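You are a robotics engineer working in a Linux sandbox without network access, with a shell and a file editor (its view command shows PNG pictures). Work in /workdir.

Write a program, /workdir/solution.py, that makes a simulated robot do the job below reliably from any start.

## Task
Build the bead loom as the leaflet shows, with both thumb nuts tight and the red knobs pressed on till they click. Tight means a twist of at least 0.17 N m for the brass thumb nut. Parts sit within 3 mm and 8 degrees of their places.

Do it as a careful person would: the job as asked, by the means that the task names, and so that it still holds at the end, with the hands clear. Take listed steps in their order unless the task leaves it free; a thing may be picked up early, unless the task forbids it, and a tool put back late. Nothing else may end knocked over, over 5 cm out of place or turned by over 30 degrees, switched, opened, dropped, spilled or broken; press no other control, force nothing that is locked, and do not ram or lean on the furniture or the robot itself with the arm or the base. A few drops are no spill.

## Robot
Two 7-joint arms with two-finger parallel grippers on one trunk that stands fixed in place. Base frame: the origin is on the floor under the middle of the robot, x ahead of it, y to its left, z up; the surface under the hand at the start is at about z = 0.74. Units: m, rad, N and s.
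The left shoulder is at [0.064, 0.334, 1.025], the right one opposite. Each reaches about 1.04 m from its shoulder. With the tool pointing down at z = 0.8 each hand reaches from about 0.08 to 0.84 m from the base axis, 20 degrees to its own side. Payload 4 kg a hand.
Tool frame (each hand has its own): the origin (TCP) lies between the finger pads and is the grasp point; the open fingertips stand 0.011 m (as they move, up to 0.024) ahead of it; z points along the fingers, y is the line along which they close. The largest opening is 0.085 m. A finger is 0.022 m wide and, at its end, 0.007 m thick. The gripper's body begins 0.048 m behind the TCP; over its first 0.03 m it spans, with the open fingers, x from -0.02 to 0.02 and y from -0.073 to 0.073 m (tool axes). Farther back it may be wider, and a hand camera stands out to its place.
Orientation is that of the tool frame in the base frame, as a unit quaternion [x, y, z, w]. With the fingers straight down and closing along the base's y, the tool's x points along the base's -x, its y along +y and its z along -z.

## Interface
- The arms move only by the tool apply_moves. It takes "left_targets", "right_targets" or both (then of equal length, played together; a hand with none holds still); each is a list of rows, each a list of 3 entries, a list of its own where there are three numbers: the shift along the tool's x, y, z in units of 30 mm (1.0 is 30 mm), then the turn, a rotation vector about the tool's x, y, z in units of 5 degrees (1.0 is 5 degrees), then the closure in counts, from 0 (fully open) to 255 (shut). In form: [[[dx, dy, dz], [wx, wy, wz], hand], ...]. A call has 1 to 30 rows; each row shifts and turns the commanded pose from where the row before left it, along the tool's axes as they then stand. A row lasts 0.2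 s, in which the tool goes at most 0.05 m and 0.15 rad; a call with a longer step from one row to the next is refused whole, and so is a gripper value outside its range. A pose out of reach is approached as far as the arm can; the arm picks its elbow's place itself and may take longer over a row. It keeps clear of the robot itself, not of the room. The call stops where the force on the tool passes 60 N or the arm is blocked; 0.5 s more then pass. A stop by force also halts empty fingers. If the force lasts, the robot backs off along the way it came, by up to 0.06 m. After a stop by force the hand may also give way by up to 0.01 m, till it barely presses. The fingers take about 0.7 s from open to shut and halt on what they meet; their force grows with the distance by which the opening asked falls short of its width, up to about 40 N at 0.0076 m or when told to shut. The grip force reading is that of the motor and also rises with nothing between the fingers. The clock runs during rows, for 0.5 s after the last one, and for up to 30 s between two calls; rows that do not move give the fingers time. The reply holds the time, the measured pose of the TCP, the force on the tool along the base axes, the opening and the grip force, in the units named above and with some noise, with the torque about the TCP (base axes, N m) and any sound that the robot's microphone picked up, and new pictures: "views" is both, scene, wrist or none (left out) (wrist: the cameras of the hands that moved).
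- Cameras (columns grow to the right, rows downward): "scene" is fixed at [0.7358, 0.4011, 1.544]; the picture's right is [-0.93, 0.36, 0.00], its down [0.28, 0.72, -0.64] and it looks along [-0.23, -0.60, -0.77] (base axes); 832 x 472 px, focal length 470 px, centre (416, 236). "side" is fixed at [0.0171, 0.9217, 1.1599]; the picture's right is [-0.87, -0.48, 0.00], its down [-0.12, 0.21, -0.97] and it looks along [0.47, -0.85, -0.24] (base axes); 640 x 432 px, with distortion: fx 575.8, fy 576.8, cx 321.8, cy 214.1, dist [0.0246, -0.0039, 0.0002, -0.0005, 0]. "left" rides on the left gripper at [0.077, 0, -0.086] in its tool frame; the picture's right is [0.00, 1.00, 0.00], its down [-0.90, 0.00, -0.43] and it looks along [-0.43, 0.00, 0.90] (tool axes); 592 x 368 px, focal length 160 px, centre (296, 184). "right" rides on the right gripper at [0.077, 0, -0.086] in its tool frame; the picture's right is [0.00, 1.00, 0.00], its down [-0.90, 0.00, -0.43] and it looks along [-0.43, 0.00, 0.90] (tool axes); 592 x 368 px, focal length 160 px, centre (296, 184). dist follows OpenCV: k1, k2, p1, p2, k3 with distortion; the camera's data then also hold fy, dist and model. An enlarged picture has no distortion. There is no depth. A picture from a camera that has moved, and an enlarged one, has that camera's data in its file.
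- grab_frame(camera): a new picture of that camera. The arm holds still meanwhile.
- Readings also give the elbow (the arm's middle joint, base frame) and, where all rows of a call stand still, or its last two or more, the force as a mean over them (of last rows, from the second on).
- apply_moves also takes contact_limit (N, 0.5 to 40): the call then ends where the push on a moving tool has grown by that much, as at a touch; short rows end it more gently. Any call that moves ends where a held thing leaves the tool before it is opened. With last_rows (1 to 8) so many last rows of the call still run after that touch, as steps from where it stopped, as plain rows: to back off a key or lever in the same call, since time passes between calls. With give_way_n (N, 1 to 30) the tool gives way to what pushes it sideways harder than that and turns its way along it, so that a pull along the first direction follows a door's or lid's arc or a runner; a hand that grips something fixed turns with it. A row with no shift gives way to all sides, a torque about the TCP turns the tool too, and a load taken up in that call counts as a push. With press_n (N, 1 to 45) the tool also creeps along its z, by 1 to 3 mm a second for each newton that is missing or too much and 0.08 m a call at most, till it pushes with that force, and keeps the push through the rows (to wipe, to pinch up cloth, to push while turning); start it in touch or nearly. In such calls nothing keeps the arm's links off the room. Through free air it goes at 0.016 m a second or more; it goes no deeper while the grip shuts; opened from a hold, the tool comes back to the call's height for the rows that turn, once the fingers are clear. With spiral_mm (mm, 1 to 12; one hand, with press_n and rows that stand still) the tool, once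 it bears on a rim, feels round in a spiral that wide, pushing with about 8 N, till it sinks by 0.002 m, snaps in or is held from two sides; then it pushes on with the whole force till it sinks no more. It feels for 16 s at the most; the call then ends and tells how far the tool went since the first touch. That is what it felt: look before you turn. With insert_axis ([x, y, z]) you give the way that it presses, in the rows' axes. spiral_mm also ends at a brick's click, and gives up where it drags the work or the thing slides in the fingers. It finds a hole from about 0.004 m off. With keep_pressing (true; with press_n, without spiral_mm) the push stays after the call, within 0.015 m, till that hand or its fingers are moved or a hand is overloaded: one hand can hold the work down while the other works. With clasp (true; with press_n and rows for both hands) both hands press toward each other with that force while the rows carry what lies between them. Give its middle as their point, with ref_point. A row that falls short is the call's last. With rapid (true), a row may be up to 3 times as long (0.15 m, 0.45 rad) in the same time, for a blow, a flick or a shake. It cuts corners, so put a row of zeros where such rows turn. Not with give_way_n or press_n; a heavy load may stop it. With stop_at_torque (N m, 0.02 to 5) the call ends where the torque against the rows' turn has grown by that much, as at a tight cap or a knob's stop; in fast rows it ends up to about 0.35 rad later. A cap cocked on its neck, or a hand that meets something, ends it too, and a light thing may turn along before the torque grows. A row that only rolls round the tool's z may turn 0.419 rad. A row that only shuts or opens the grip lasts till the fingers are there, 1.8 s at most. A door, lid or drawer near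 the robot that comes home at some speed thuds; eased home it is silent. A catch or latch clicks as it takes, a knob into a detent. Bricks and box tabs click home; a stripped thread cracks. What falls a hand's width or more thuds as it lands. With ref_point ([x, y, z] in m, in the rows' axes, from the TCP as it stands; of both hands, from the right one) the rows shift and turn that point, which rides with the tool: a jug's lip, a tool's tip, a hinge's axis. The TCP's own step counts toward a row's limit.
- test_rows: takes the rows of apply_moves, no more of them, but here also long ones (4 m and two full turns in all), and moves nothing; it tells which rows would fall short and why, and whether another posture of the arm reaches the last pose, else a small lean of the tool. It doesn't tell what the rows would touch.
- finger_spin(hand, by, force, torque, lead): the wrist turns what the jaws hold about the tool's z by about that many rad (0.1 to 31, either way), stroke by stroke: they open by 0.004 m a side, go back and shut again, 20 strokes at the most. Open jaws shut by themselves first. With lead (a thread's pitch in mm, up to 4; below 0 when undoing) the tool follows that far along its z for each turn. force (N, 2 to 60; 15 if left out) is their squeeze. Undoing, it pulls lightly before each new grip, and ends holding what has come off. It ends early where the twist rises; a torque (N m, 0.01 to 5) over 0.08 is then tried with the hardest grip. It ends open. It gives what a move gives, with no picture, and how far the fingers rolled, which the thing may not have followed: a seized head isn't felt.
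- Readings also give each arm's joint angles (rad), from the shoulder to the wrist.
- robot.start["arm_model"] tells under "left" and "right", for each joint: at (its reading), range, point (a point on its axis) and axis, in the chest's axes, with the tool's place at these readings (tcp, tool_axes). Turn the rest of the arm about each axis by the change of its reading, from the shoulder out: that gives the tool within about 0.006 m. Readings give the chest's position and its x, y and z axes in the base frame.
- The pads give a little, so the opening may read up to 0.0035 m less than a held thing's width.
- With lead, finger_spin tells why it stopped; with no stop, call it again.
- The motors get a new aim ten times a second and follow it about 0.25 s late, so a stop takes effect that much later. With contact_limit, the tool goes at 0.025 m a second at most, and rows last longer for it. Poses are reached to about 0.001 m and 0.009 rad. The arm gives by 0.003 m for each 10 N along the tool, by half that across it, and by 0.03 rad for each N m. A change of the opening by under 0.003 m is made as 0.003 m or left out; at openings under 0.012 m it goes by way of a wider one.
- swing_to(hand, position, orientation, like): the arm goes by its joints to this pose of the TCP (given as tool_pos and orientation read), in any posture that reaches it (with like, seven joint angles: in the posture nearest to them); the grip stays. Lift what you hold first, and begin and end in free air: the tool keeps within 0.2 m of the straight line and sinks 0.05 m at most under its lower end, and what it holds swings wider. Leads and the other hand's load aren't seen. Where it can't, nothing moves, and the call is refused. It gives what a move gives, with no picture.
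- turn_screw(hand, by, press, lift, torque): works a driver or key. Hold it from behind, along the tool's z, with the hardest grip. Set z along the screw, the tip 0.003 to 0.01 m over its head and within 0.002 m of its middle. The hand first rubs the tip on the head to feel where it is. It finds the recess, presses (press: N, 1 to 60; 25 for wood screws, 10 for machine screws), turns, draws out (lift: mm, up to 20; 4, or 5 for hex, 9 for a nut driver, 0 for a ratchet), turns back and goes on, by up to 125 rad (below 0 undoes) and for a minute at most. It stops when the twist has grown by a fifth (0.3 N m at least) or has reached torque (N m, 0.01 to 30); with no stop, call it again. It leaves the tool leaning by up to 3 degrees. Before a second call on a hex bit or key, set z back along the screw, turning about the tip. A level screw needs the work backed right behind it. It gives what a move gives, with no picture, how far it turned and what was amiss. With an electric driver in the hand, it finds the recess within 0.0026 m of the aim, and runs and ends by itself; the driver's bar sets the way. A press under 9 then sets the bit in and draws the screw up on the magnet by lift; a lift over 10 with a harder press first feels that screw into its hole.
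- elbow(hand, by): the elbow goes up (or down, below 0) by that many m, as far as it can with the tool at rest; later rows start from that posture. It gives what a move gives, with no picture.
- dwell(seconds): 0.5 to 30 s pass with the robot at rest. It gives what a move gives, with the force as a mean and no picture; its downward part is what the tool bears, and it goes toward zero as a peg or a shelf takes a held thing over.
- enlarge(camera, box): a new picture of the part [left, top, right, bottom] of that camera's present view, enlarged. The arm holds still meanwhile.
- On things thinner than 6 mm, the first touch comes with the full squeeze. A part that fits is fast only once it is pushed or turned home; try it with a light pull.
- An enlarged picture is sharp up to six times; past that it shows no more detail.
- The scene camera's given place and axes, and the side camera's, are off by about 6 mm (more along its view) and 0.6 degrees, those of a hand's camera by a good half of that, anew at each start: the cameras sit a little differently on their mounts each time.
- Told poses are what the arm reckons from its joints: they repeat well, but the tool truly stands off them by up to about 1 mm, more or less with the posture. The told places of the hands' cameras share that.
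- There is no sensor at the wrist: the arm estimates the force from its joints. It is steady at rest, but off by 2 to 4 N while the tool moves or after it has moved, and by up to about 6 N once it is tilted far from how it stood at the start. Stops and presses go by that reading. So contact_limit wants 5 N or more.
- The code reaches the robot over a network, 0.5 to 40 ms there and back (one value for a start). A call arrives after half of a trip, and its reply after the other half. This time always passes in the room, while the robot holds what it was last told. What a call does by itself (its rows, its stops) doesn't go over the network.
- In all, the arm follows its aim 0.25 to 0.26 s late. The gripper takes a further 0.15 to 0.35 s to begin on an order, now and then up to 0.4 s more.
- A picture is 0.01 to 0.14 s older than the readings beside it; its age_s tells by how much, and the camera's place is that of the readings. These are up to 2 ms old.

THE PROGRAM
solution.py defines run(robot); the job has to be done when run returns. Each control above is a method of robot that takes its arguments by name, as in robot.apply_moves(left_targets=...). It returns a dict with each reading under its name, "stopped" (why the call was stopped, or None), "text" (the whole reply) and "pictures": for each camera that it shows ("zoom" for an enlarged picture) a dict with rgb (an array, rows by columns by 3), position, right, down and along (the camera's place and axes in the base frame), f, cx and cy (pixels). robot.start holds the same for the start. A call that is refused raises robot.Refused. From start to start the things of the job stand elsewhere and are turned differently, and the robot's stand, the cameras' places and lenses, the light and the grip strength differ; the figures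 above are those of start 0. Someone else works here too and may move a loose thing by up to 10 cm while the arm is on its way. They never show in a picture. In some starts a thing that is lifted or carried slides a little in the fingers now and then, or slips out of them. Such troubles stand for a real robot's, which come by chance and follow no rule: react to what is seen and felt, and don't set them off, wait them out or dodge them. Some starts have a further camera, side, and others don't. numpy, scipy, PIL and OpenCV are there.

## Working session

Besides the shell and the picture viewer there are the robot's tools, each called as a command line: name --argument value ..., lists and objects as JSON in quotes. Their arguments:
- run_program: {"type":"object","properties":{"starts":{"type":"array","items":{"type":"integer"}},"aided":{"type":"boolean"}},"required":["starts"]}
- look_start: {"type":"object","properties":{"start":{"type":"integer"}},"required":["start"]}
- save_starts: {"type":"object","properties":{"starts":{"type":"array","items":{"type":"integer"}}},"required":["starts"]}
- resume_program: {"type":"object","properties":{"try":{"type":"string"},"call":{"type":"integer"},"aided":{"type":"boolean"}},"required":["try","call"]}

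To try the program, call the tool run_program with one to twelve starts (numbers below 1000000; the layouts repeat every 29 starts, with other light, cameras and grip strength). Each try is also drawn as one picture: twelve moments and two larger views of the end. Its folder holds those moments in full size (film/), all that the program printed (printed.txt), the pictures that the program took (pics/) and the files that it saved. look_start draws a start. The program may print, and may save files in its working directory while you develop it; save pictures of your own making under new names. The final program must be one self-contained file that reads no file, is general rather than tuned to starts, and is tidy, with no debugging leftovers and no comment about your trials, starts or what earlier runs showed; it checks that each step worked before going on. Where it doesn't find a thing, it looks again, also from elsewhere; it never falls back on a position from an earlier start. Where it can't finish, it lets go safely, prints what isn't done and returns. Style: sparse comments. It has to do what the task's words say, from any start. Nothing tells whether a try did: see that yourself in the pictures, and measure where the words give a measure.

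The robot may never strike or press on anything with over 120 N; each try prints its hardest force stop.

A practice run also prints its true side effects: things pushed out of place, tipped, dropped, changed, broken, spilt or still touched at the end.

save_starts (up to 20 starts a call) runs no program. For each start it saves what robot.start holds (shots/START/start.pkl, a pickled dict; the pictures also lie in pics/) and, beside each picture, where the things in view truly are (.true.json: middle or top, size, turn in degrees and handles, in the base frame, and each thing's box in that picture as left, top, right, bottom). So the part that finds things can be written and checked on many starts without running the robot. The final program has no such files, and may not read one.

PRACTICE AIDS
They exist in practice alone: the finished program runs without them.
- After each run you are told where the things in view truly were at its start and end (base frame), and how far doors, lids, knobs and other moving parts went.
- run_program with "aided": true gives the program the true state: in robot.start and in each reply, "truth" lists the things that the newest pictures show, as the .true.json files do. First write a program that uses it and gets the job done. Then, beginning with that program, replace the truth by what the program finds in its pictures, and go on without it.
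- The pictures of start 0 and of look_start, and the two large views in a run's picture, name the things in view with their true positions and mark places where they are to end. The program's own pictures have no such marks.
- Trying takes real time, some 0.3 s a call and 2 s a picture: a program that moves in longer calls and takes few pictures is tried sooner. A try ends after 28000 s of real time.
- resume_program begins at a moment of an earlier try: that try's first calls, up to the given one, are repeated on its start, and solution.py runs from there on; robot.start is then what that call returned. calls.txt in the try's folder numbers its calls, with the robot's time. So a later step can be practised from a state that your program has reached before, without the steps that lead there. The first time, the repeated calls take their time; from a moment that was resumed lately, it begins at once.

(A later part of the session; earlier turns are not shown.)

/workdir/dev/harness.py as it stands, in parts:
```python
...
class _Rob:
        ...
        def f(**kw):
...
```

```bash
cd /workdir && python3 tmp/brief.py 023_start{1,2,3,5,7,8,9,10,22,28}; grep -n "step plain" -A45 runs/023_start3/log.txt | cut -c1-420
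```

```text
023_start1   | 83 spacer 1: loom(0.3,0.6,0.0)  | 117 comb -1: loom(0.0,-0.2,0.1)  | 145 comb 1: loom(-0.2,-0.4,0.0)  | 172 roller -1: loom(0.3,0.3,0.3)  | 200 roller 1: loom(0.1,0.2,0.0)  | 233 plain 0: !!! Lost the plain side is not where it was drag loom(-0.2,-0.2,0.0)  | 302 nut -1: REACH REACH tw0.03 tw-0.08 tw0.31  | 476 nut 1: !!! Slipped the thumb nut slipped out of the finge tw0.12 tw0.34    | 706 knob -1: snap  | 751 knob 1: ferry snap
023_start2   | 88 spacer 1: loom(-0.4,-0.2,0.0)  | 120 comb -1: loom(0.7,-0.2,0.1)  | 148 comb 1: loom(-0.2,-0.1,0.0)  | 178 roller -1: loom(0.4,-0.1,0.2)  | 208 roller 1: loom(0.1,-1.5,-0.6)  | 242 plain 0: loom(-0.3,0.5,0.0)  | 272 nut -1: tw0.34  | 405 nut 1: tw0.33  | 539 disc -1: REACH REACH !!! Slipped the ratchet disc slipped out of the fi   | 626 knob -1: snap  | 666 knob 1: snap
023_start3   | 83 spacer 1: loom(-0.4,0.0,-0.1)  | 114 comb -1: loom(0.5,0.4,-0.3) slid(-1.3,0.3,1)  | 148 comb 1: loom(-0.1,-0.2,0.0)  | 183 roller -1: loom(0.2,-0.3,0.1)  | 219 roller 1: loom(-0.5,-0.7,0.1)  | 247 plain 0: REACH REACH loom(2.3,0.0,0.0) REACH REACH REACH REACH REACH REACH REACH REACH REACH REACH REACH REACH REACH spiral[3.2,-1.8,-60.1] spiral[4.6,-2.9,0.1] slid(2.2,0.1,0) !!! Trouble the plain side does not go home slid(1.6,0.0,-1) loom(-3.0,8.8,-2.8) !!! Lost the bolted side is not where it was loom(-2.1,4.3,-2.1) loom(-0.7,-1.4,-179.9) loom(-52.7,-127.0,135.6) loom(14.5,5.2,-180.1) loom(65.2,176.6,224.4) loom(-1.0,-2.0,-179.9) loom(-21.6,-48.2,177.3) !!! Lost the bolted side is not where it was loom(-27.3,45.7,-36.4) loom(0.1,-0.1,-179.8) loom(47.5,22.1,179.8) loom(0.2,0.2,-180.2) loom(-76.3,-186.9,176.6) loom(9.7,3.7,-179.9) REACH REACH REACH loom(332.2,-105.3,164.2) loom(5.2,0.0,-179.2) !!! Trouble the bolted side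 was not found
023_start5   | 83 spacer 1: loom(1.2,0.3,-0.2)  | 122 comb -1: loom(0.5,-0.1,0.4)  | 152 comb 1: slid(1.6,0.0,-1) loom(0.9,0.4,-0.3)  | 183 roller -1: loom(-1.3,-1.0,-0.1)  | 211 roller 1: loom(1.2,1.2,0.0)  | 238 plain 0: loom(-0.5,0.7,0.0)  | 277 nut -1: tw0.34  | 408 nut 1: tw0.28   | 583 disc 1: ferry  | 632 knob -1: slid(0.1,-1.3,122) snap  | 668 knob 1: slid(0.8,-1.7,16) snap
023_start7   | 84 spacer 1: loom(1.9,0.3,-0.3)  | 123 comb -1: slid(-0.5,17.5,-2) loom(1.3,1.4,0.8)  | 159 comb 1: loom(1.1,0.6,-0.5) slid(-1.7,4.8,-30) spiral[-2.7,-1.0,-9.9]  | 204 roller -1: loom(6.4,7.2,2.0)  | 239 roller 1: loom(0.7,-0.3,0.0)  | 270 plain 0: loom(0.0,-0.7,-0.1) spiral[-3.1,-2.3,-23.5]  | 300 nut -1: tw0.15 tw0.13 tw0.49  | 463 nut 1: ferry !!! Slipped the thumb nut slipped out of the finge !!! Trouble the thumb nut was not found
023_start8   | 89 spacer 1: loom(0.7,0.9,-0.2)  | 125 comb -1: loom(1.1,0.8,0.2) spiral[-3.8,0.2,-0.2]  | 160 comb 1: loom(-4.3,1.9,-1.5)  | 189 roller -1: loom(0.6,-0.5,0.1)  | 221 roller 1: loom(0.0,-0.3,-0.1)  | 254 plain 0: loom(0.3,0.3,0.1)  | 290 nut -1: tw0.29  | 418 nut 1: tw0.01 tw0.33   | 601 disc 1: !!! Lost the ratchet disc is not where it was  | 647 knob -1: snap  | 680 knob 1: snap
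023_start9   | 82 spacer 1: loom(0.9,-0.1,-0.1)  | 118 comb -1: loom(1.0,0.3,-0.1) slid(-2.1,-1.0,34)  | 151 comb 1: loom(0.1,-0.3,0.0)  | 187 roller -1: loom(0.3,0.7,0.0)  | 223 roller 1: loom(-0.2,-0.3,0.0)  | 258 plain 0: !!! Trouble the plain side's place is out of reach !!! Trouble the plain side's place is out of reach !!! Trouble the plain side's place is out of reach !!! Trouble the plain side's place is out of reach !!! Trouble the plain side's place is out of reach !!! Trouble the plain side's place is out of reach !!! Trouble the plain side's place is out of reach
023_start10   | 92 spacer 1: loom(0.5,-0.5,0.0)  | 130 comb -1: loom(-0.2,0.2,-0.1) slid(-2.3,-0.2,28)  | 157 comb 1: loom(-0.1,0.1,0.1) slid(-7.6,-2.3,98) !!! Trouble the comb does not go home slid(6.1,23.1,-82) loom(0.1,-0.2,0.1) slid(-1.3,0.3,2)  | 207 roller -1: loom(0.5,0.0,0.1)  | 234 roller 1: loom(-0.5,0.0,-0.1)  | 266 plain 0: !!! Slipped the plain side slipped out of the fing loom(0.5,0.0,-0.1)  | 324 nut -1: tw0.24  | 456 nut 1: ferry !!! Trouble there is no free place for the thumb n ferry !!! Trouble there is no free place for the thumb n ferry !!! Trouble there is no free place for the thumb n ferry !!! Trouble there is no free place for the thumb n ferry !!! Trouble there is no free place for the thumb n ferry !!! Trouble there is no free place for the thumb n !!! Trouble there is no free place for the thumb n
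023_start22   | 84 spacer 1: loom(0.4,0.2,-0.2)  | 117 comb -1: loom(-0.1,0.4,0.0)  | 150 comb 1: loom(0.6,-1.3,-0.4)  | 179 roller -1: loom(0.5,1.4,0.3)  | 215 roller 1: loom(-0.9,1.3,-0.3)  | 251 plain 0: loom(0.5,-0.8,0.1)  | 288 nut -1: tw0.05 tw0.38  | 438 nut 1: tw-0.04 tw0.19 tw-0.09 tw0.12 tw0.35    | 688 knob -1: snap  | 725 knob 1: snap
023_start28   | 95 spacer 1: REACH REACH REACH REACH REACH REACH REACH REACH REACH REACH REACH REACH !!! Lost the spacer is not where it was REACH REACH REACH REACH REACH REACH REACH REACH REACH REACH REACH REACH REACH REACH !!! Lost the spacer is not where it was REACH REACH REACH REACH REACH REACH REACH REACH REACH REACH REACH REACH REACH REACH REACH REACH REACH !!! Lost the spacer is not where it was REACH REACH REACH REACH REACH REACH REACH REACH REACH REACH REACH REACH REACH REACH REACH REACH REACH !!! Lost the spacer is not where it was REACH REACH REACH REACH REACH REACH REACH REACH REACH REACH REACH REACH REACH REACH REACH REACH REACH REACH !!! Lost the spacer is not where it was REACH REACH REACH REACH REACH REACH REACH REACH REACH REACH REACH REACH REACH REACH REACH REACH REACH REACH !!! Lost the spacer is not where it was !!! Trouble the spacer is not where it was
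280:[247] step plain 0
281-[247]  put_on plain 0
282-[247]   fetch plain
283-[247]    pick right plain[ 654. -288.  740.] (2.579,1.6,0,0,0.014)
284-[249]     inspect plain[ 654. -288.  740.] 10
285-[250]      fit plain #84 share 1.00 n 458 [ 661.2 -284.1  739.8] yaw -88.4 ax [ 0. -0.] d [ 0.04  0.28 -0.21] [-0.  0. -2.]
286-[252]     inspect plain[ 661. -284.  740.] 3 0.35
287-[253]      fit plain #85 share 0.94 n 390 [ 661.2 -283.8  739.8] yaw -88.4 ax [0. 0.] d [-0.15  0.29  0.05] [ 0. -0.  2.]
288-[254]     settle [ 661.2 -283.8  760.8] yaw 91.6 ax [0. 0.] .. 0.0006
289-[258]      miss [[0.03, 0.52, -0.26]] rot [ 3.  0. -0.] F [-0.1  0.7  0.7]
290-[260]     in_hand [ 0.5  0.1 21.5] yaw -180.0 ax [-1. -1.] w 0.0562
291-[260]   placing [ 0.  0. 92.] yaw 0.0 ax [0. 0.]
292-[260]    -> [ 0.  0. 92.] yaw 0.0 ax [0. 0.]
293-[260]   line_up [ 0.  0. 92.] yaw 0.0 ax [0. 0.]
294-[262]      > apply_moves {} ['right hand out of reach, approached as far as the arm can: row 18 (row 18: joint 6, 7 at its end (1 is at the shoulder); short by 0.001 m and 0.07 rad)'] t 406.7 [0.3738, -0.2366, 0.9163] F [0.0, 0.5, 0.8] T [-0.17, -0.02, 0.2] w 0.0562
295-[263]      > apply_moves {} ['right hand out of reach, approached as far as the arm can: row 1 (row 1: joint 6, 7 at its end (1 is at the shoulder); short by 0.001 m and 0.122 rad)'] t 407.5 [0.3733, -0.2371, 0.9167] F [0.8, 0.8, 0.5] T [-0.17, 0.01, 0.19] w 0.0562
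296-[263]    measure_held
297-[264]     fit plain #86 share 0.86 n 288 [ 373.4 -236.1  895.1] yaw -66.1 ax [-1. -5.] d [-0.59  0.05 -0.1 ] [-2.  0.  0.]
298-[264]     in_hand [ 0.8  0.4 21.6] yaw -180.0 ax [-2.  0.] w 0.0562
299-[264]    measure_loom 0
300-[266]     fit bolted #87 share 0.99 n 86 [ 482.8 -277.1  740.2] yaw 68.6 ax [-0.  0.] d [0.1  0.06 0.05] [-0. -0. -1.]
301-[266]    sight plain [ 0.  0. 92.] yaw 0.0 ax [0. 0.]
302-[268]     fit x #88 share 0.77 n 316 [ 484.1 -277.3  740.2] yaw 68.6 ax [0. 0.] d [ 0.06 -0.01  0.  ] [-0.  0. -0.]
303-[268]     -> [ 484.1 -277.3  832.2] yaw 68.6 ax [0. 0.]
304-[269]      > apply_moves {} ['right hand out of reach, approached as far as the arm can: row 1 (row 1: joint 6, 7 at its end (1 is at the shoulder); short by 0.004 m and 0.122 rad)'] t 409.4 [0.3725, -0.2379, 0.9161] F [0.9, 0.8, 0.3] T [-0.15, 0.15, 0.29] w 0.0562
305-[270]    measure_held
306-[271]     fit plain #89 share 0.83 n 288 [ 372.6 -236.7  894.6] yaw -66.1 ax [ 1. -3.] d [-0.51 -0.15  0.11] [-1.  0. -0.]
307-[271]     in_hand [ 1.1  0.6 21.5] yaw -180.0 ax [-2.  2.] w 0.0562
308-[271]    settle [ 485.1 -276.6  891.6] yaw -111.4 ax [-1.  3.] ..
309-[272]       > apply_moves {} ['right hand out of reach, approached as far as the arm can: row 1 (row 1: joint 6, 7 at its end (1 is at the shoulder); short by 0.004 m and 0.122 rad)'] t 411.9 [0.3724, -0.2392, 0.9167] F [0.2, 0.7, -0.4] T [-0.24, 0.1, -0.01] w 0.0562
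310-[275]       > apply_moves {} ['right hand out of reach, approached as far as the arm can: row 8 (row 8: joint 3, 4 at its end (1 is at the shoulder); short by 0.021 m and 0.07 rad)'] t 420.5 [0.1908, -0.3787, 0.9164] F [-0.2, 0.2, 0.5] T [-0.13, -0.03, -0.06] w 0.0562
311-[276]       > apply_moves {} ['right hand out of reach, approached as far as the arm can: row 9 (row 9: joint 3, 4 at its end (1 is at the shoulder); short by 0.021 m and 0.07 rad)'] t 422.9 [0.1135, -0.5106, 0.9159] F [1.2, 1.4, -0.6] T [-0.19, 0.21, -0.03] w 0.0562
312-[277]       > apply_moves {} ['right hand out of reach, approached as far as the arm can: row 1 (row 1: joint 3, 4 at its end (1 is at the shoulder); short by 0.016 m and 0.052 rad)'] t 423.6 [0.1127, -0.5135, 0.9154] F [1.3, 1.3, 0.0] T [-0.19, 0.28, 0.04] w 0.0562
313-[278]       > apply_moves {} ['right hand out of reach, approached as far as the arm can: row 1 (row 1: joint 3, 4 at its end (1 is at the shoulder); short by 0.003 m and 0.105 rad)'] t 424.4 [0.1127, -0.5134, 0.9162] F [1.1, 0.5, 0.0] T [-0.25, 0.23, 0.03] w 0.0562
314-[279]       > apply_moves {} ['right hand out of reach, approached as far as the arm can: row 1 (row 1: joint 3, 4 at its end (1 is at the shoulder); short by 0.003 m and 0.105 rad)'] t 425.2 [0.1137, -0.5129, 0.9161] F [0.5, 0.6, -0.6] T [-0.12, -0.12, 0.1] w 0.0562
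315-[280]       > apply_moves {} ['right hand out of reach, approached as far as the arm can: row 1 (row 1: joint 3, 4 at its end (1 is at the shoulder); short by 0.003 m and 0.07 rad)'] t 425.9 [0.114, -0.5112, 0.9161] F [-0.2, -0.7, 0.7] T [-0.03, -0.34, -0.02] w 0.0562
316-[281]       > apply_moves {} ['right hand out of reach, approached as far as the arm can: row 2 (row 2: joint 3, 4 at its end (1 is at the shoulder); short by 0.005 m and 0.14 rad)'] t 426.9 [0.114, -0.5119, 0.9146] F [0.1, 1.4, 0.5] T [-0.25, -0.26, 0.11] w 0.0562
317-[282]       > apply_moves {} ['right hand out of reach, approached as far as the arm can: row 7 (row 7: joint 1, 3, 4 at its end (1 is at the shoulder); short by 0.005 m and 0.14 rad)'] t 429.1 [0.1293, -0.5279, 0.9418] F [1.2, 1.4, -0.1] T [-0.29, -0.23, -0.24] w 0.0562
318-[283]       > apply_moves {} ['right hand out of reach, approached as far as the arm can: row 9 (row 9: joint 1, 6 at its end (1 is at the shoulder); short by 0.031 m and 0.052 rad)'] t 431.4 [0.4217, -0.3997, 0.8969] F [1.1, 2.0, 1.2] T [-0.41, -0.39, 0.13] w 0.0562
319-[284]       > apply_moves {} ['right hand out of reach, approached as far as the arm can: row 1 (row 1: joint 1, 6 at its end (1 is at the shoulder); short by 0.037 m and 0.14 rad)'] t 432.2 [0.4201, -0.3983, 0.8978] F [1.7, 1.7, 0.9] T [-0.36, -0.53, 0.04] w 0.0562
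320-[284]     miss [[51.67, 83.77, -115.3], [109.99, 181.0, 74.15]] rot [ 787. -885.  212.] F [1.7 1.7 0.9]
321-[284]    -> [ 484.1 -277.3  832.2] yaw 68.6 ax [0. 0.]
322-[284]   slide_home [ 484.1 -277.3  832.2] yaw 68.6 ax [0. 0.]
323-[286]      > apply_moves {} ['right hand out of reach, approached as far as the arm can: row 3 (row 3: joint 1, 6 at its end (1 is at the shoulder); short by 0.025 m and 0.0 rad)'] t 435.5 [0.4017, -0.4331, 0.9744] F [1.7, 3.0, 0.2] T [-0.39, -0.19, 0.04] w 0.0562
324-[299]      > apply_moves {'press_n': 10, 'spiral_mm': 4} ['the right tool went since the first touch: [0.0032, -0.0018, -0.0601]'] t 490.8 [0.3442, -0.479, 0.8086] F [1.2, 1.1, 4.9] T [0.2, -0.72, 0.1] w 0.0562
325-[303]      > apply_moves {'press_n': 10, 'spiral_mm': 5} ['the right tool went since the first touch: [0.0046, -0.0029, 0.0001]'] t 513.0 [0.348, -0.4813, 0.769] F [2.1, 4.4, 8.9] T [-0.41, -0.34, -0.06] w 0.0562
```

View /workdir/tmp/lay.png

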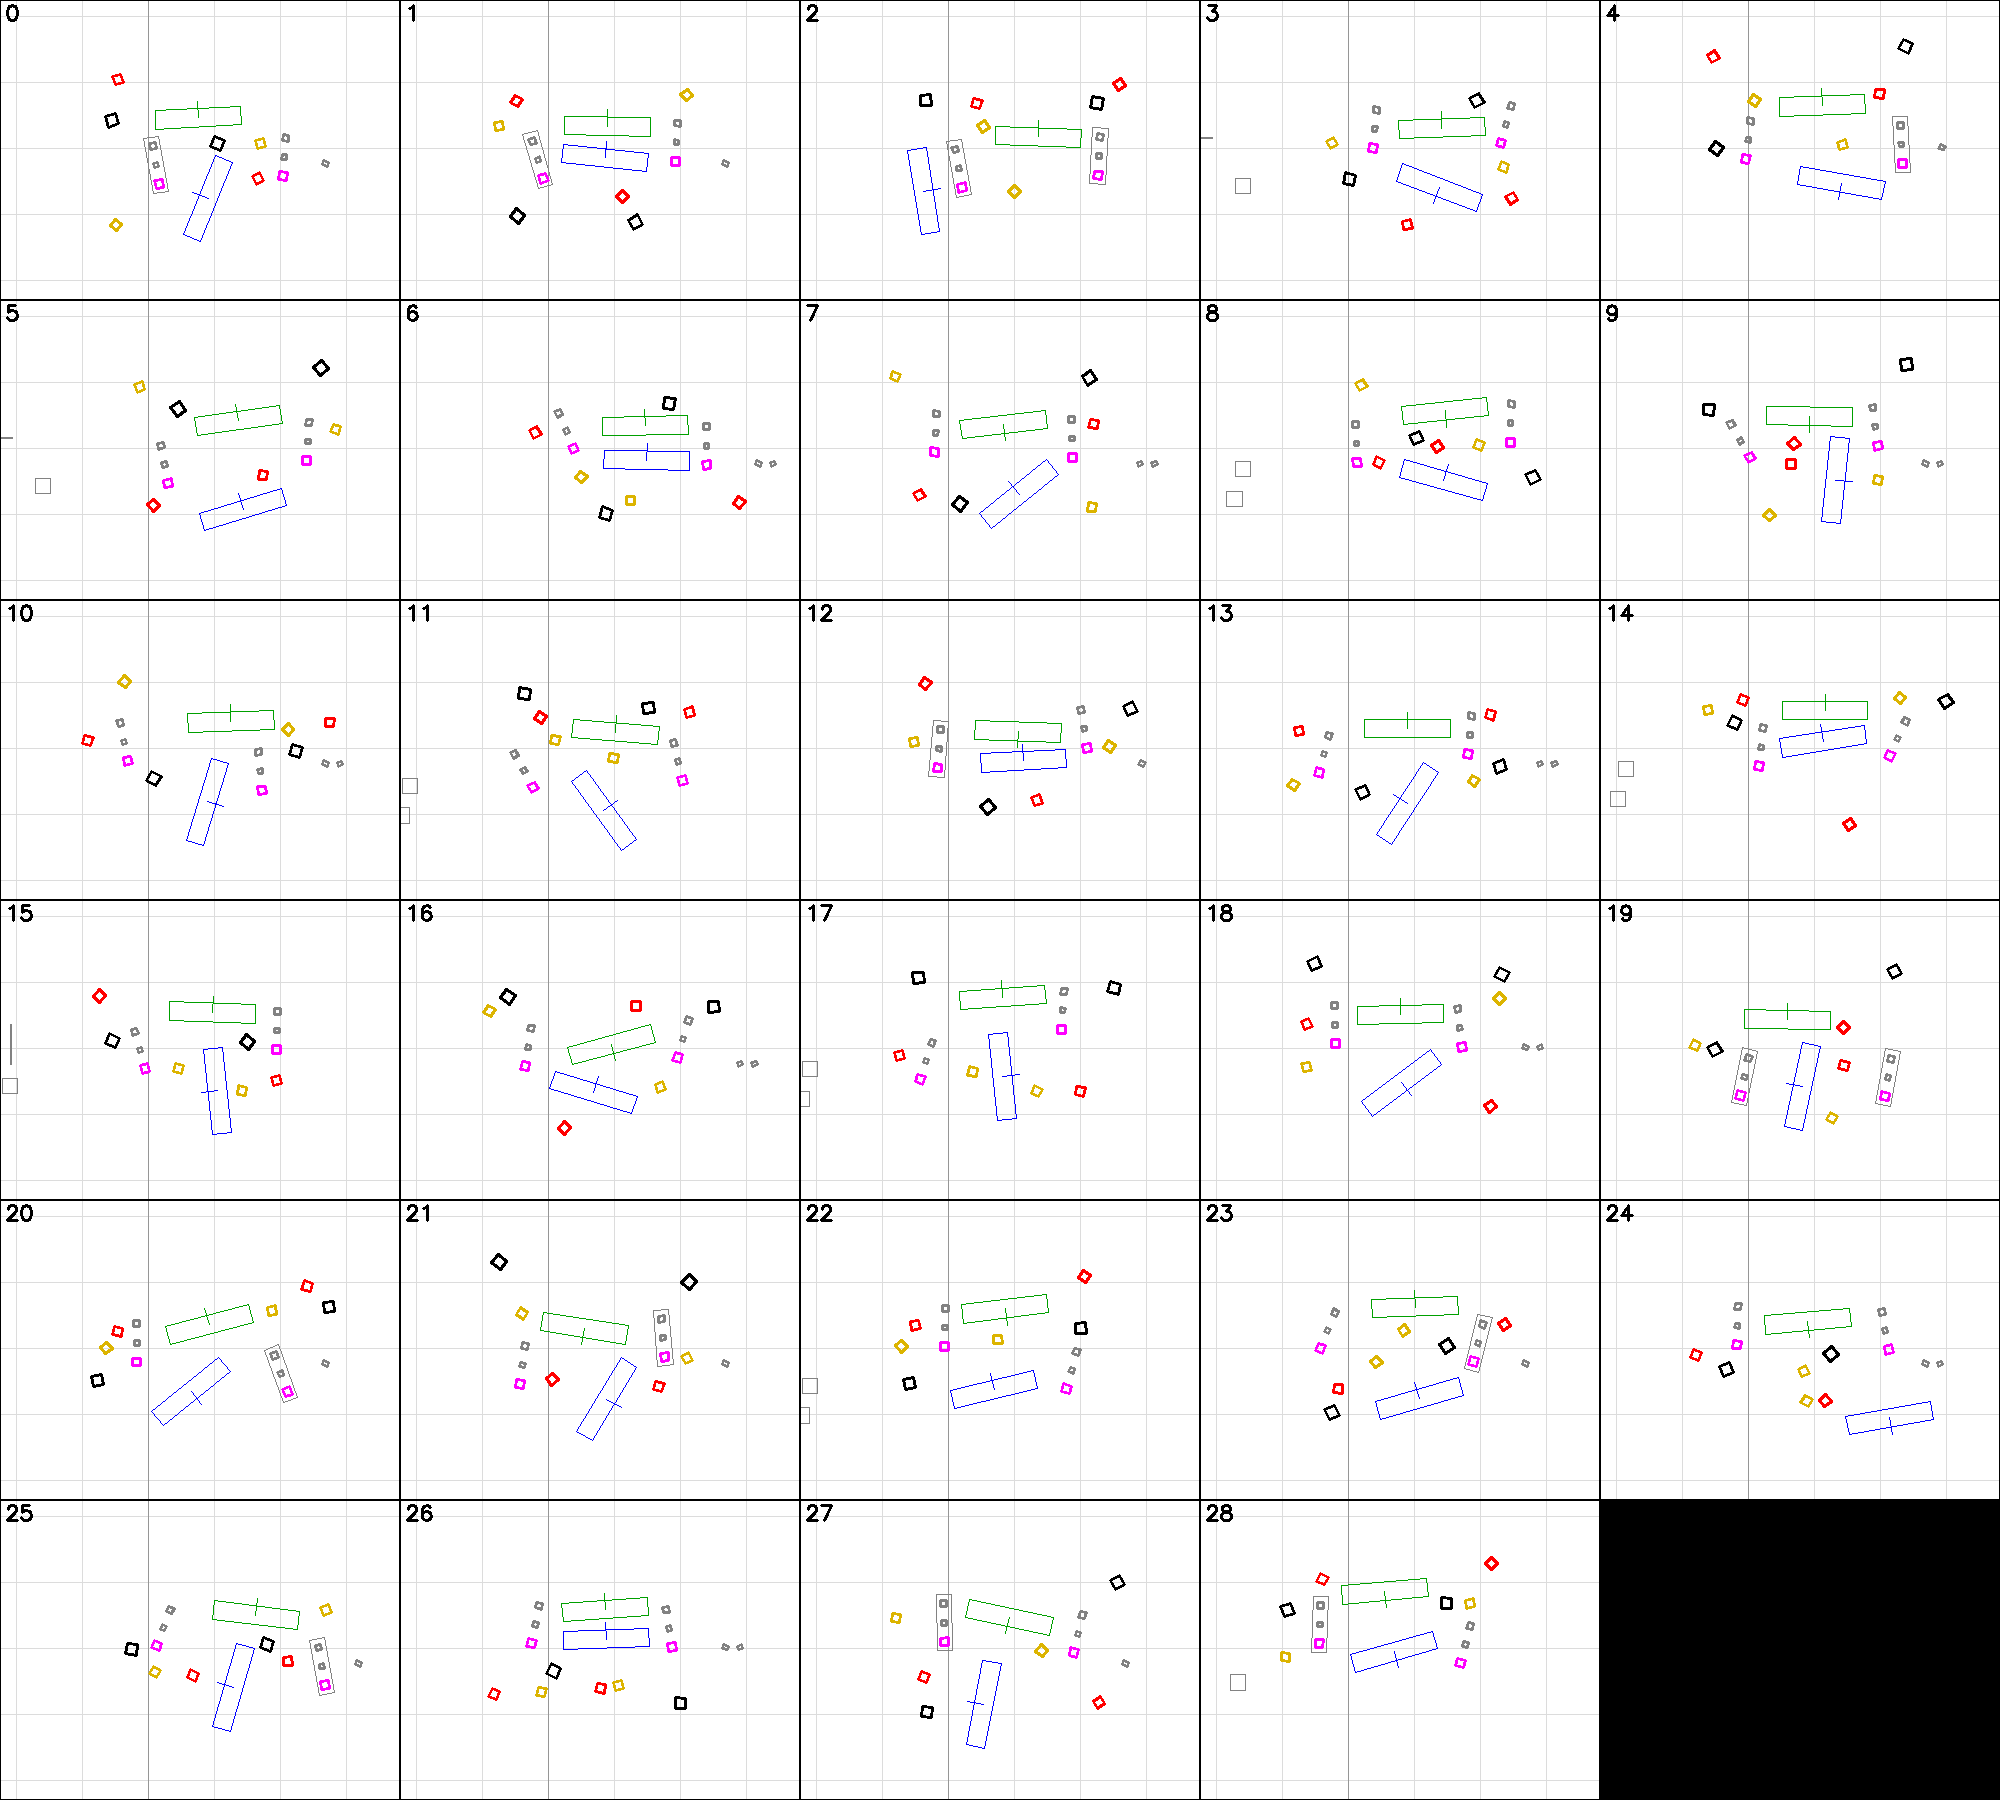

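```bash
cd /workdir && grep -n "step spacer 1" -A26 runs/023_start28/log.txt | cut -c1-400; grep -n "out of reach" runs/023_start1/log.txt runs/023_start2/log.txt | cut -c1-400; head -5 runs/023_start3/calls.txt; sed -n 255,266p runs/023_start3/calls.txt | cut -c1-300; ls runs/023_start3 | grep -v "dbg_\|state_"
```

```text
105:[95] step spacer 1
106-[95]  put_on spacer 1
107-[95]   fetch spacer
108-[95]    pick right spacer[728.  81. 760.] (4.012,0.5236,0.25,0,0.014)
109-[97]       > apply_moves {} ['right hand out of reach, approached as far as the arm can: row 4 (row 4: joint 1 at its end (1 is at the shoulder); short by 0.012 m and 0.017 rad)'] t 170.2 [0.6553, -0.0737, 0.9069] F [-1.1, 1.8, -0.4] T [-0.33, 0.17, -0.1] w 0.0283
110-[98]     inspect rack[670.  83. 740.] 10
111-[99]      fit rack #41 share 0.96 n 151 [672.8  86.9 740. ] yaw -2.6 ax [0. 0.] d [ 0.15 -0.21 -0.05] [-0.  0.  2.]
112-[101]       > apply_moves {} ['right hand out of reach, approached as far as the arm can: row 1 (row 1: joint 1 at its end (1 is at the shoulder); short by 0.019 m and 0.035 rad)'] t 174.8 [0.6557, -0.0731, 0.9066] F [-0.2, -0.3, -0.6] T [-0.02, 0.3, -0.05] w 0.0323
113-[101]     inspect spacer[731.  84. 760.] 3 0.35
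114-[102]      fit spacer #42 share 0.95 n 230 [730.6  84.2 760.2] yaw -2.6 ax [0. 0.] d [0.04 0.16 0.2 ] [-0.  0. -0.]
115-[103]     settle [728.1  82.8 838.7] yaw 30.0 ax [214. 124.] .. 0.0006
116-[104]        > apply_moves {} ['right hand out of reach, approached as far as the arm can: row 1 (row 1: joint 1 at its end (1 is at the shoulder); short by 0.011 m and 0.017 rad)'] t 178.3 [0.6544, -0.0661, 0.8683] F [-0.8, 0.4, -0.6] T [-0.1, 0.06, -0.06] w 0.0323
117-[105]        > apply_moves {} ['right hand out of reach, approached as far as the arm can: row 1 (row 1: joint 1 at its end (1 is at the shoulder); short by 0.017 m and 0.035 rad)'] t 179.3 [0.6565, -0.0654, 0.869] F [0.7, 0.1, -0.8] T [-0.02, 0.23, -0.02] w 0.0323
118-[106]        > apply_moves {} ['right hand out of reach, approached as far as the arm can: row 1 (row 1: joint 1 at its end (1 is at the shoulder); short by 0.01 m and 0.035 rad)'] t 180.0 [0.6637, -0.0611, 0.8645] F [-1.7, 1.3, -0.4] T [-0.23, -0.05, 0.0] w 0.0323
119-[107]        > apply_moves {} ['right hand out of reach, approached as far as the arm can: row 13 (row 13: joint 1 at its end (1 is at the shoulder); short by 0.015 m and 0.105 rad)'] t 183.2 [0.686, -0.0133, 0.7879] F [0.5, 0.1, 1.9] T [-0.01, 0.34, -0.13] w 0.0323
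120-[108]        > apply_moves {} ['right hand out of reach, approached as far as the arm can: row 4 (row 4: joint 1 at its end (1 is at the shoulder); short by 0.002 m and 0.105 rad)'] t 184.8 [0.6896, -0.0127, 0.7845] F [1.5, -0.5, 1.1] T [-0.05, 0.4, -0.17] w 0.0323
121-[109]        > apply_moves {} ['right hand out of reach, approached as far as the arm can: row 1 (row 1: joint 1 at its end (1 is at the shoulder); short by 0.003 m and 0.105 rad)'] t 185.7 [0.69, -0.0148, 0.7836] F [-0.2, 0.9, 0.9] T [-0.16, 0.25, -0.27] w 0.0323
122-[110]        > apply_moves {} ['right hand out of reach, approached as far as the arm can: row 1 (row 1: joint 1 at its end (1 is at the shoulder); short by 0.002 m and 0.122 rad)'] t 186.5 [0.6903, -0.0161, 0.7833] F [-0.1, 1.4, -1.1] T [-0.14, 0.07, -0.32] w 0.0323
123-[111]        > apply_moves {} ['right hand out of reach, approached as far as the arm can: row 1 (row 1: joint 1 at its end (1 is at the shoulder); short by 0.001 m and 0.14 rad)'] t 187.2 [0.6912, -0.0164, 0.7829] F [-1.4, 0.5, 0.7] T [-0.1, 0.17, -0.23] w 0.0323
124-[112]        > apply_moves {} ['right hand out of reach, approached as far as the arm can: row 1 (row 1: joint 1 at its end (1 is at the shoulder); short by 0.001 m and 0.14 rad)'] t 187.9 [0.6913, -0.0164, 0.7832] F [-1.6, 0.4, 0.7] T [-0.09, 0.16, -0.22] w 0.0323
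125-[113]        > apply_moves {} ['right hand out of reach, approached as far as the arm can: row 1 (row 1: joint 1 at its end (1 is at the shoulder); short by 0.003 m and 0.14 rad)'] t 188.6 [0.6913, -0.0164, 0.7831] F [-1.5, 0.5, 0.6] T [-0.09, 0.16, -0.22] w 0.0323
126-[113]      miss [[36.76, 99.17, 55.6]] rot [-105.  731.  244.] F [-1.5  0.5  0.6]
127-[115]     !!! Lost the spacer is not where it was
128-[115]  recover the spacer is not where it was
129-[116]     > apply_moves {} ['right hand out of reach, approached as far as the arm can: row 1 (row 1: joint 1 at its end (1 is at the shoulder); short by 0.001 m and 0.122 rad)'] t 192.4 [0.6908, -0.0174, 0.783] F [0.2, 0.9, 1.1] T [-0.12, 0.37, -0.26] w 0.0319
130-[116]   find spacer[731.  84. 760.]
131-[116]    look_around ..
runs/023_start1/log.txt:394:[341]     > apply_moves {} ['right hand out of reach, approached as far as the arm can: row 9 (row 9: joint 6, 7 at its end (1 is at the shoulder); short by 0.0 m and 0.122 rad)'] t 517.8 [0.5637, -0.1316, 0.9009] F [2.0, -3.4, -1.0] T [0.57, 0.39, 0.02] w 0.0348
runs/023_start1/log.txt:395:[342]     > apply_moves {} ['right hand out of reach, approached as far as the arm can: row 1 (row 1: joint 6, 7 at its end (1 is at the shoulder); short by 0.001 m and 0.122 rad)'] t 518.5 [0.5628, -0.1311, 0.9015] F [2.1, -3.6, -0.8] T [0.58, 0.44, 0.01] w 0.0348
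runs/023_start2/log.txt:538:[542]       > apply_moves {} ['right hand out of reach, approached as far as the arm can: row 22 (row 22: joint 7 at its end (1 is at the shoulder); short by 0.0 m and 0.122 rad)'] t 867.6 [0.7413, -0.4459, 0.914] F [0.8, -0.4, 0.0] T [0.23, 0.18, -0.04] w 0.0352
runs/023_start2/log.txt:539:[543]       > apply_moves {} ['right hand out of reach, approached as far as the arm can: row 1 (row 1: joint 7 at its end (1 is at the shoulder); short by 0.001 m and 0.122 rad)'] t 868.3 [0.7405, -0.4462, 0.9133] F [0.3, 0.5, 0.5] T [0.02, 0.18, 0.1] w 0.0352
1 1.0 s apply_moves
2 5.3 s apply_moves
3 6.9 s apply_moves
4 13.4 s apply_moves
5 15.0 s apply_moves
255 388.7 s apply_moves
256 389.6 s apply_moves
257 390.6 s apply_moves
258 391.5 s apply_moves
259 393.6 s apply_moves
260 395.3 s apply_moves
261 402.5 s apply_moves
262 406.7 s apply_moves
263 407.5 s apply_moves
264 407.5 s enlarge
265 408.3 s enlarge
266 408.4 s enlarge
calls.txt
film
film.png
fits.pkl
log.txt
pics
printed.txt
solution.py
```

```bash
cd /workdir && python3 - <<'E'
import pickle,numpy as np
np.set_printoptions(suppress=True,precision=4,linewidth=200)
for i in (0,3,28):
    st=pickle.load(open(f'shots/{i}/start.pkl','rb'))
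    m=st['arm_model']['right']
    print(i,st['chest position'],st['right_joint angles'])
    if i==0:
        for k,v in m.items(): print(k,np.array(v))
print([ (i,pickle.load(open(f'shots/{i}/start.pkl','rb'))['chest position']) for i in range(29)])
E
grep -h "stroke" runs/023_start1/log.txt | grep "\[.*\].*\[.*\].*\[" | cut -c1-220 | head -12
```

```text
0 [0.0, -0.0, 1.0247] [0.244, 0.346, 0.888, 1.557, -0.272, 1.367, -2.471]
at [ 0.245   0.3463  0.888   1.5575 -0.2723  1.3673 -2.4721]
range [[-3.0543  3.0543]
 [-2.1991  2.1991]
 [-3.0543  3.0543]
 [ 0.0349  2.5307]
 [-3.0543  3.0543]
 [-2.042   2.042 ]
 [-3.0543  3.0543]]
point [[ 0.06   -0.33   -0.1284]
 [ 0.0613 -0.3352  0.    ]
 [ 0.1321 -0.3241  0.1979]
 [ 0.2049 -0.3017  0.3941]
 [ 0.3686 -0.4233  0.3504]
 [ 0.4501 -0.4875  0.329 ]
 [ 0.4503 -0.4874  0.1615]]
axis [[ 0.      0.      1.    ]
 [-0.2427  0.9701  0.    ]
 [-0.3293 -0.0824 -0.9406]
 [ 0.5548  0.7892 -0.2633]
 [-0.7683  0.6074  0.2018]
 [ 0.6202  0.7844  0.0001]
 [-0.0003  0.0001  1.    ]]
slides [False False False False False False False]
tcp [ 0.4503 -0.4874  0.0195]
tool_axes [[-1.     -0.0005 -0.0003]
 [-0.0005  1.     -0.0001]
 [ 0.0003 -0.0001 -1.    ]]
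3 [-0.0001, 0.0, 1.0248] [0.014, 0.576, 0.796, 1.335, -0.405, 1.396, -2.374]
28 [0.0, 0.0001, 1.0249] [2.117, -0.686, 1.353, 1.618, 0.67, 1.67, 2.396]
[(0, [0.0, -0.0, 1.0247]), (1, [0.0, -0.0001, 1.0246]), (2, [-0.0002, -0.0002, 1.0248]), (3, [-0.0001, 0.0, 1.0248]), (4, [-0.0001, -0.0001, 1.025]), (5, [-0.0001, 0.0, 1.0247]), (6, [0.0001, 0.0001, 1.0249]), (7, [-0.0, -0.0002, 1.0247]), (8, [0.0, 0.0001, 1.0248]), (9, [0.0001, 0.0, 1.0248]), (10, [0.0, -0.0001, 1.0249]), (11, [-0.0001, -0.0002, 1.0247]), (12, [0.0001, -0.0, 1.0249]), (13, [-0.0, 0.0001, 1.0247]), (14, [-0.0001, -0.0, 1.0249]), (15, [0.0, 0.0, 1.0248]), (16, [0.0001, -0.0, 1.0246]), (17, [0.0, -0.0, 1.0248]), (18, [-0.0, 0.0001, 1.0247]), (19, [-0.0001, 0.0, 1.0247]), (20, [0.0002, -0.0002, 1.0249]), (21, [0.0, -0.0001, 1.0247]), (22, [0.0001, 0.0, 1.0247]), (23, [0.0001, -0.0001, 1.0249]), (24, [-0.0, 0.0002, 1.0248]), (25, [-0.0, 0.0, 1.0246]), (26, [0.0, -0.0, 1.0248]), (27, [0.0001, -0.0001, 1.0247]), (28, [0.0, 0.0001, 1.0249])]
[350]   stroke 0.0055226490575208675 [ 563.4 -134.   875.7] yaw -112.8 ax [6. 2.] [-1. -1.  2.] [0.915, 0.897, 1.065, 1.445, -0.801, 1.264, -1.744]
[357]   stroke 0.00477462082498896 [ 563.2 -133.4  874.5] yaw -112.8 ax [4. 1.] [-1.9 -0.6  3.5] [0.894, 0.874, 1.007, 1.445, -0.759, 1.234, -1.772]
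[364]   stroke 0.004026592592457053 [ 563.1 -132.9  874.4] yaw -112.8 ax [4. 5.] [-2.3 -0.5  2.5] [0.895, 0.876, 1.012, 1.445, -0.764, 1.237, -1.766]
[375]   stroke 0.00268478585318499 [ 562.9 -132.7  872.3] yaw -112.6 ax [3. 2.] [-3.3 -0.1  4.9] [0.941, 0.939, 1.14, 1.447, -0.864, 1.304, -1.698]
[382]   stroke 0.001936757620653083 [ 563.2 -133.   872.1] yaw -112.7 ax [7. 4.] [ 0.1 -2.   4.8] [0.941, 0.939, 1.143, 1.454, -0.873, 1.3, -1.695]
[407]   stroke 0.0011887293881211762 [ 564.8 -131.5  869.7] yaw -100.9 ax [4. 1.] [-2.9 -1.6  9.3] [0.29, 0.717, -0.145, 1.41, 0.112, 1.018, -2.22]
[436]   stroke 0.00020622927553592962 [ 564.6 -132.3  868.5] yaw -101.2 ax [10. -2.] [-2.9 -3.3 11.4] [0.063, 0.785, -0.569, 1.408, 0.457, 1.07, -2.484]
[450]   stroke -0.0005417989569959774 [ 564.5 -133.1  869.1] yaw -101.4 ax [12.  5.] [-1.1 -4.4  9.7] [0.031, 0.796, -0.621, 1.414, 0.494, 1.077, -2.512]
[469]   stroke -0.0012898271895278844 [ 564.8 -131.7  868.1] yaw 43.1 ax [15.  6.] [0.3 0.2 0.4] [-0.176, 1.035, -1.19, 1.407, 0.97, 1.326, -0.3]
[534]   stroke 0.005264175157047579 [ 555.9 -204.9  875.3] yaw -120.5 ax [0. 0.] [-2.7 -0.5  3.3] [0.93, 1.079, 1.464, 1.557, -1.075, 1.484, -1.524]
[541]   stroke 0.004516146924515672 [ 556.3 -203.6  874.9] yaw -120.3 ax [7. 4.] [-1.3 -2.5  5.7] [0.824, 0.836, 1.049, 1.56, -0.77, 1.194, -1.726]
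[548]   stroke 0.003768118691983765 [ 556.  -205.5  873.7] yaw -120.2 ax [3. 2.] [-2.  -2.2  4.8] [0.873, 0.915, 1.199, 1.56, -0.881, 1.283, -1.642]
```

```bash
cd /workdir && python3 - <<'E'
import pickle,numpy as np,os
np.set_printoptions(suppress=True,precision=2,linewidth=200)
for i in sorted(map(int,os.listdir('shots'))):
    st=pickle.load(open(f'shots/{i}/start.pkl','rb'))
    print(i,np.array(st['right_joint angles']),np.array(st['right_tool_pos']),'|',np.array(st['left_joint angles']),np.array(st['left_tool_pos']))
E
python3 - <<'E'
import pickle,gzip,glob
for r in ('023_start3','023_start2','023_start7'):
  print(r,[ (f[-14:-4],tuple(round(v,1) for v in pickle.load(gzip.open(f))['arms']['right']['joints'][2:7:4])) for f in sorted(glob.glob(f'/workdir/runs/{r}/state*fetch*'))])
E
```

```text
0 [ 0.24  0.35  0.89  1.56 -0.27  1.37 -2.47] [ 0.45 -0.49  1.04] | [ 0.78  0.42 -0.07  1.51  0.03  1.21  2.3 ] [ 0.38 -0.01  0.99]
1 [ 0.49  0.32  1.03  1.52 -0.28  1.45 -2.59] [ 0.46 -0.43  1.08] | [ 0.89  0.39  0.14  1.55 -0.06  1.2   2.4 ] [0.38 0.01 0.99]
2 [ 0.39  0.54  1.    1.4  -0.46  1.44 -2.53] [ 0.53 -0.43  1.03] | [ 0.18  0.61 -0.51  1.23  0.29  1.37  2.47] [0.53 0.1  1.  ]
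3 [ 0.01  0.58  0.8   1.33 -0.41  1.4  -2.37] [ 0.52 -0.55  1.01] | [ 0.34  0.56  0.99  1.48 -0.47  1.35 -2.46] [0.52 0.45 1.  ]
4 [ 0.16  0.45  0.8   1.54 -0.33  1.3  -2.46] [ 0.49 -0.49  1.  ] | [ 0.09  0.44  0.66  1.33 -0.27  1.46 -2.59] [0.51 0.48 1.06]
5 [-0.26  0.35  0.46  1.57 -0.16  1.26 -2.4 ] [ 0.43 -0.57  1.01] | [ 0.24  0.5   0.8   1.47 -0.36  1.32 -2.56] [0.52 0.45 1.  ]
6 [-0.18  0.46  0.61  1.31 -0.26  1.45 -2.37] [ 0.47 -0.58  1.05] | [ 0.2   0.47  0.86  1.27 -0.35  1.55 -2.53] [0.51 0.47 1.08]
7 [-0.21  0.48  0.53  1.38 -0.24  1.35 -2.4 ] [ 0.48 -0.58  1.02] | [ 0.93  0.45  0.09  1.35 -0.04  1.34  2.3 ] [ 0.37 -0.05  1.02]
8 [ 0.04  0.22  0.71  1.52 -0.14  1.46 -2.46] [ 0.4  -0.53  1.09] | [ 0.12  0.45  0.6   1.42 -0.25  1.36 -2.66] [0.52 0.45 1.03]
9 [ 0.08  0.41  0.76  1.48 -0.29  1.36 -2.45] [ 0.47 -0.51  1.03] | [ 0.7   0.85  0.07  0.46 -0.05  1.83  2.47] [ 0.54 -0.06  1.07]
10 [ 0.22  0.34  0.87  1.42 -0.26  1.51 -2.5 ] [ 0.46 -0.49  1.09] | [ 0.87  0.4   0.05  1.38 -0.02  1.36  2.32] [ 0.38 -0.02  1.04]
11 [ 0.33  0.37  0.91  1.58 -0.3   1.33 -2.52] [ 0.46 -0.46  1.03] | [ 0.04  0.5   0.72  1.5  -0.34  1.27 -2.42] [0.49 0.52 0.99]
12 [ 0.14  0.24  0.75  1.51 -0.16  1.46 -2.52] [ 0.42 -0.5   1.09] | [ 0.89  0.41  0.06  1.35 -0.02  1.38  2.31] [ 0.37 -0.03  1.04]
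13 [-0.17  0.55  0.63  1.3  -0.32  1.39 -2.36] [ 0.5  -0.59  1.01] | [ 0.84  0.35  0.05  1.29 -0.02  1.49  2.35] [ 0.38 -0.    1.09]
14 [ 0.36  0.24  0.91  1.61 -0.19  1.39 -2.57] [ 0.42 -0.46  1.07] | [ 0.12  0.46  0.65  1.45 -0.28  1.32 -2.6 ] [0.52 0.47 1.01]
15 [ 0.07  0.45  0.81  1.34 -0.32  1.48 -2.42] [ 0.49 -0.53  1.06] | [ 0.14  0.49  0.83  1.41 -0.36  1.4  -2.45] [0.5  0.5  1.03]
16 [-0.19  0.49  0.54  1.39 -0.25  1.33 -2.41] [ 0.49 -0.57  1.01] | [ 0.91  0.42  0.07  1.24 -0.03  1.48  2.3 ] [ 0.37 -0.04  1.07]
17 [ 0.52  0.43  1.17  1.5  -0.4   1.47 -2.49] [ 0.47 -0.43  1.06] | [ 0.11  0.49  0.81  1.43 -0.35  1.38 -2.44] [0.5  0.51 1.02]
18 [ 0.    0.47  0.67  1.46 -0.3   1.31 -2.45] [ 0.49 -0.53  1.01] | [ 0.4   0.64 -0.29  0.92  0.18  1.6   2.51] [0.54 0.05 1.07]
19 [ 0.58  0.42  1.17  1.55 -0.39  1.43 -2.53] [ 0.47 -0.41  1.05] | [ 0.91  0.43  0.07  1.3  -0.03  1.41  2.29] [ 0.37 -0.04  1.05]
20 [ 0.23  0.41  0.85  1.47 -0.3   1.4  -2.51] [ 0.48 -0.48  1.05] | [ 0.76  0.42 -0.12  1.42  0.05  1.3   2.26] [ 0.38 -0.02  1.02]
21 [ 0.45  0.38  0.93  1.64 -0.32  1.28 -2.6 ] [ 0.47 -0.41  1.01] | [ 0.84  0.4   0.03  1.5  -0.01  1.24  2.34] [ 0.38 -0.01  1.  ]
22 [ 0.29  0.3   0.9   1.53 -0.24  1.43 -2.52] [ 0.44 -0.48  1.07] | [-0.01  0.49  0.65  1.5  -0.3   1.25 -2.44] [0.49 0.53 0.98]
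23 [ 0.66  0.45  1.11  1.62 -0.41  1.33 -2.63] [ 0.48 -0.37  1.01] | [ 0.38  0.47 -0.35  1.42  0.16  1.28  2.4 ] [0.46 0.06 1.  ]
24 [ 0.15  0.42  0.91  1.33 -0.33  1.55 -2.42] [ 0.47 -0.51  1.09] | [ 0.6   0.45 -0.38  1.39  0.16  1.34  2.16] [ 0.38 -0.03  1.03]
25 [-0.25  0.16  0.43  1.79 -0.07  1.2  -2.44] [ 0.36 -0.54  1.02] | [ 0.92  0.66  0.29  0.8  -0.18  1.71  2.43] [ 0.45 -0.08  1.09]
26 [ 0.36  0.27  0.87  1.59 -0.21  1.37 -2.62] [ 0.44 -0.45  1.06] | [ 0.71  0.35 -0.08  1.54  0.03  1.25  2.34] [0.38 0.02 1.01]
27 [ 0.52  0.4   1.    1.55 -0.34  1.38 -2.63] [ 0.48 -0.4   1.04] | [ 0.39  0.5  -0.35  1.45  0.18  1.23  2.38] [0.46 0.05 0.98]
28 [ 2.12 -0.69  1.35  1.62  0.67  1.67  2.4 ] [ 0.43 -0.33  1.08] | [ 0.19  0.62 -0.5   1.24  0.29  1.35  2.47] [0.54 0.09 0.99]
023_start3 [('0061_fetch', (-0.0, -0.0)), ('0093_fetch', (0.1, 0.1)), ('0124_fetch', (-0.0, -0.1)), ('0158_fetch', (0.1, 0.1)), ('0193_fetch', (0.1, 0.1)), ('0229_fetch', (-0.1, 0.0)), ('0260_fetch', (-0.3, 1.3))]
023_start2 [('0064_fetch', (-0.3, -0.2)), ('0098_fetch', (-0.2, -0.1)), ('0130_fetch', (-0.4, -0.3)), ('0158_fetch', (-0.2, -0.1)), ('0190_fetch', (-0.5, -0.4)), ('0218_fetch', (-0.3, -0.1)), ('0252_fetch', (-0.8, 0.9)), ('0284_fetch', (-0.5, -0.2)), ('0416_fetch', (-0.7, -0.6)), ('0553_fetch', (1.6, -1.9)), ('0574_fetch', (-0.1, 0.0)), ('0602_fetch', (-0.1, -0.1)), ('0636_fetch', (-0.2, 0.7)), ('0676_fetch', (-0.0, -0.2))]
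023_start7 [('0061_fetch', (-0.1, 0.0)), ('0095_fetch', (-0.2, -0.4)), ('0135_fetch', (-0.2, -0.0)), ('0171_fetch', (-0.2, -0.3)), ('0214_fetch', (-0.3, -0.1)), ('0249_fetch', (-0.1, -0.1)), ('0280_fetch', (-0.5, 1.1)), ('0310_fetch', (-0.0, -0.1))]
```

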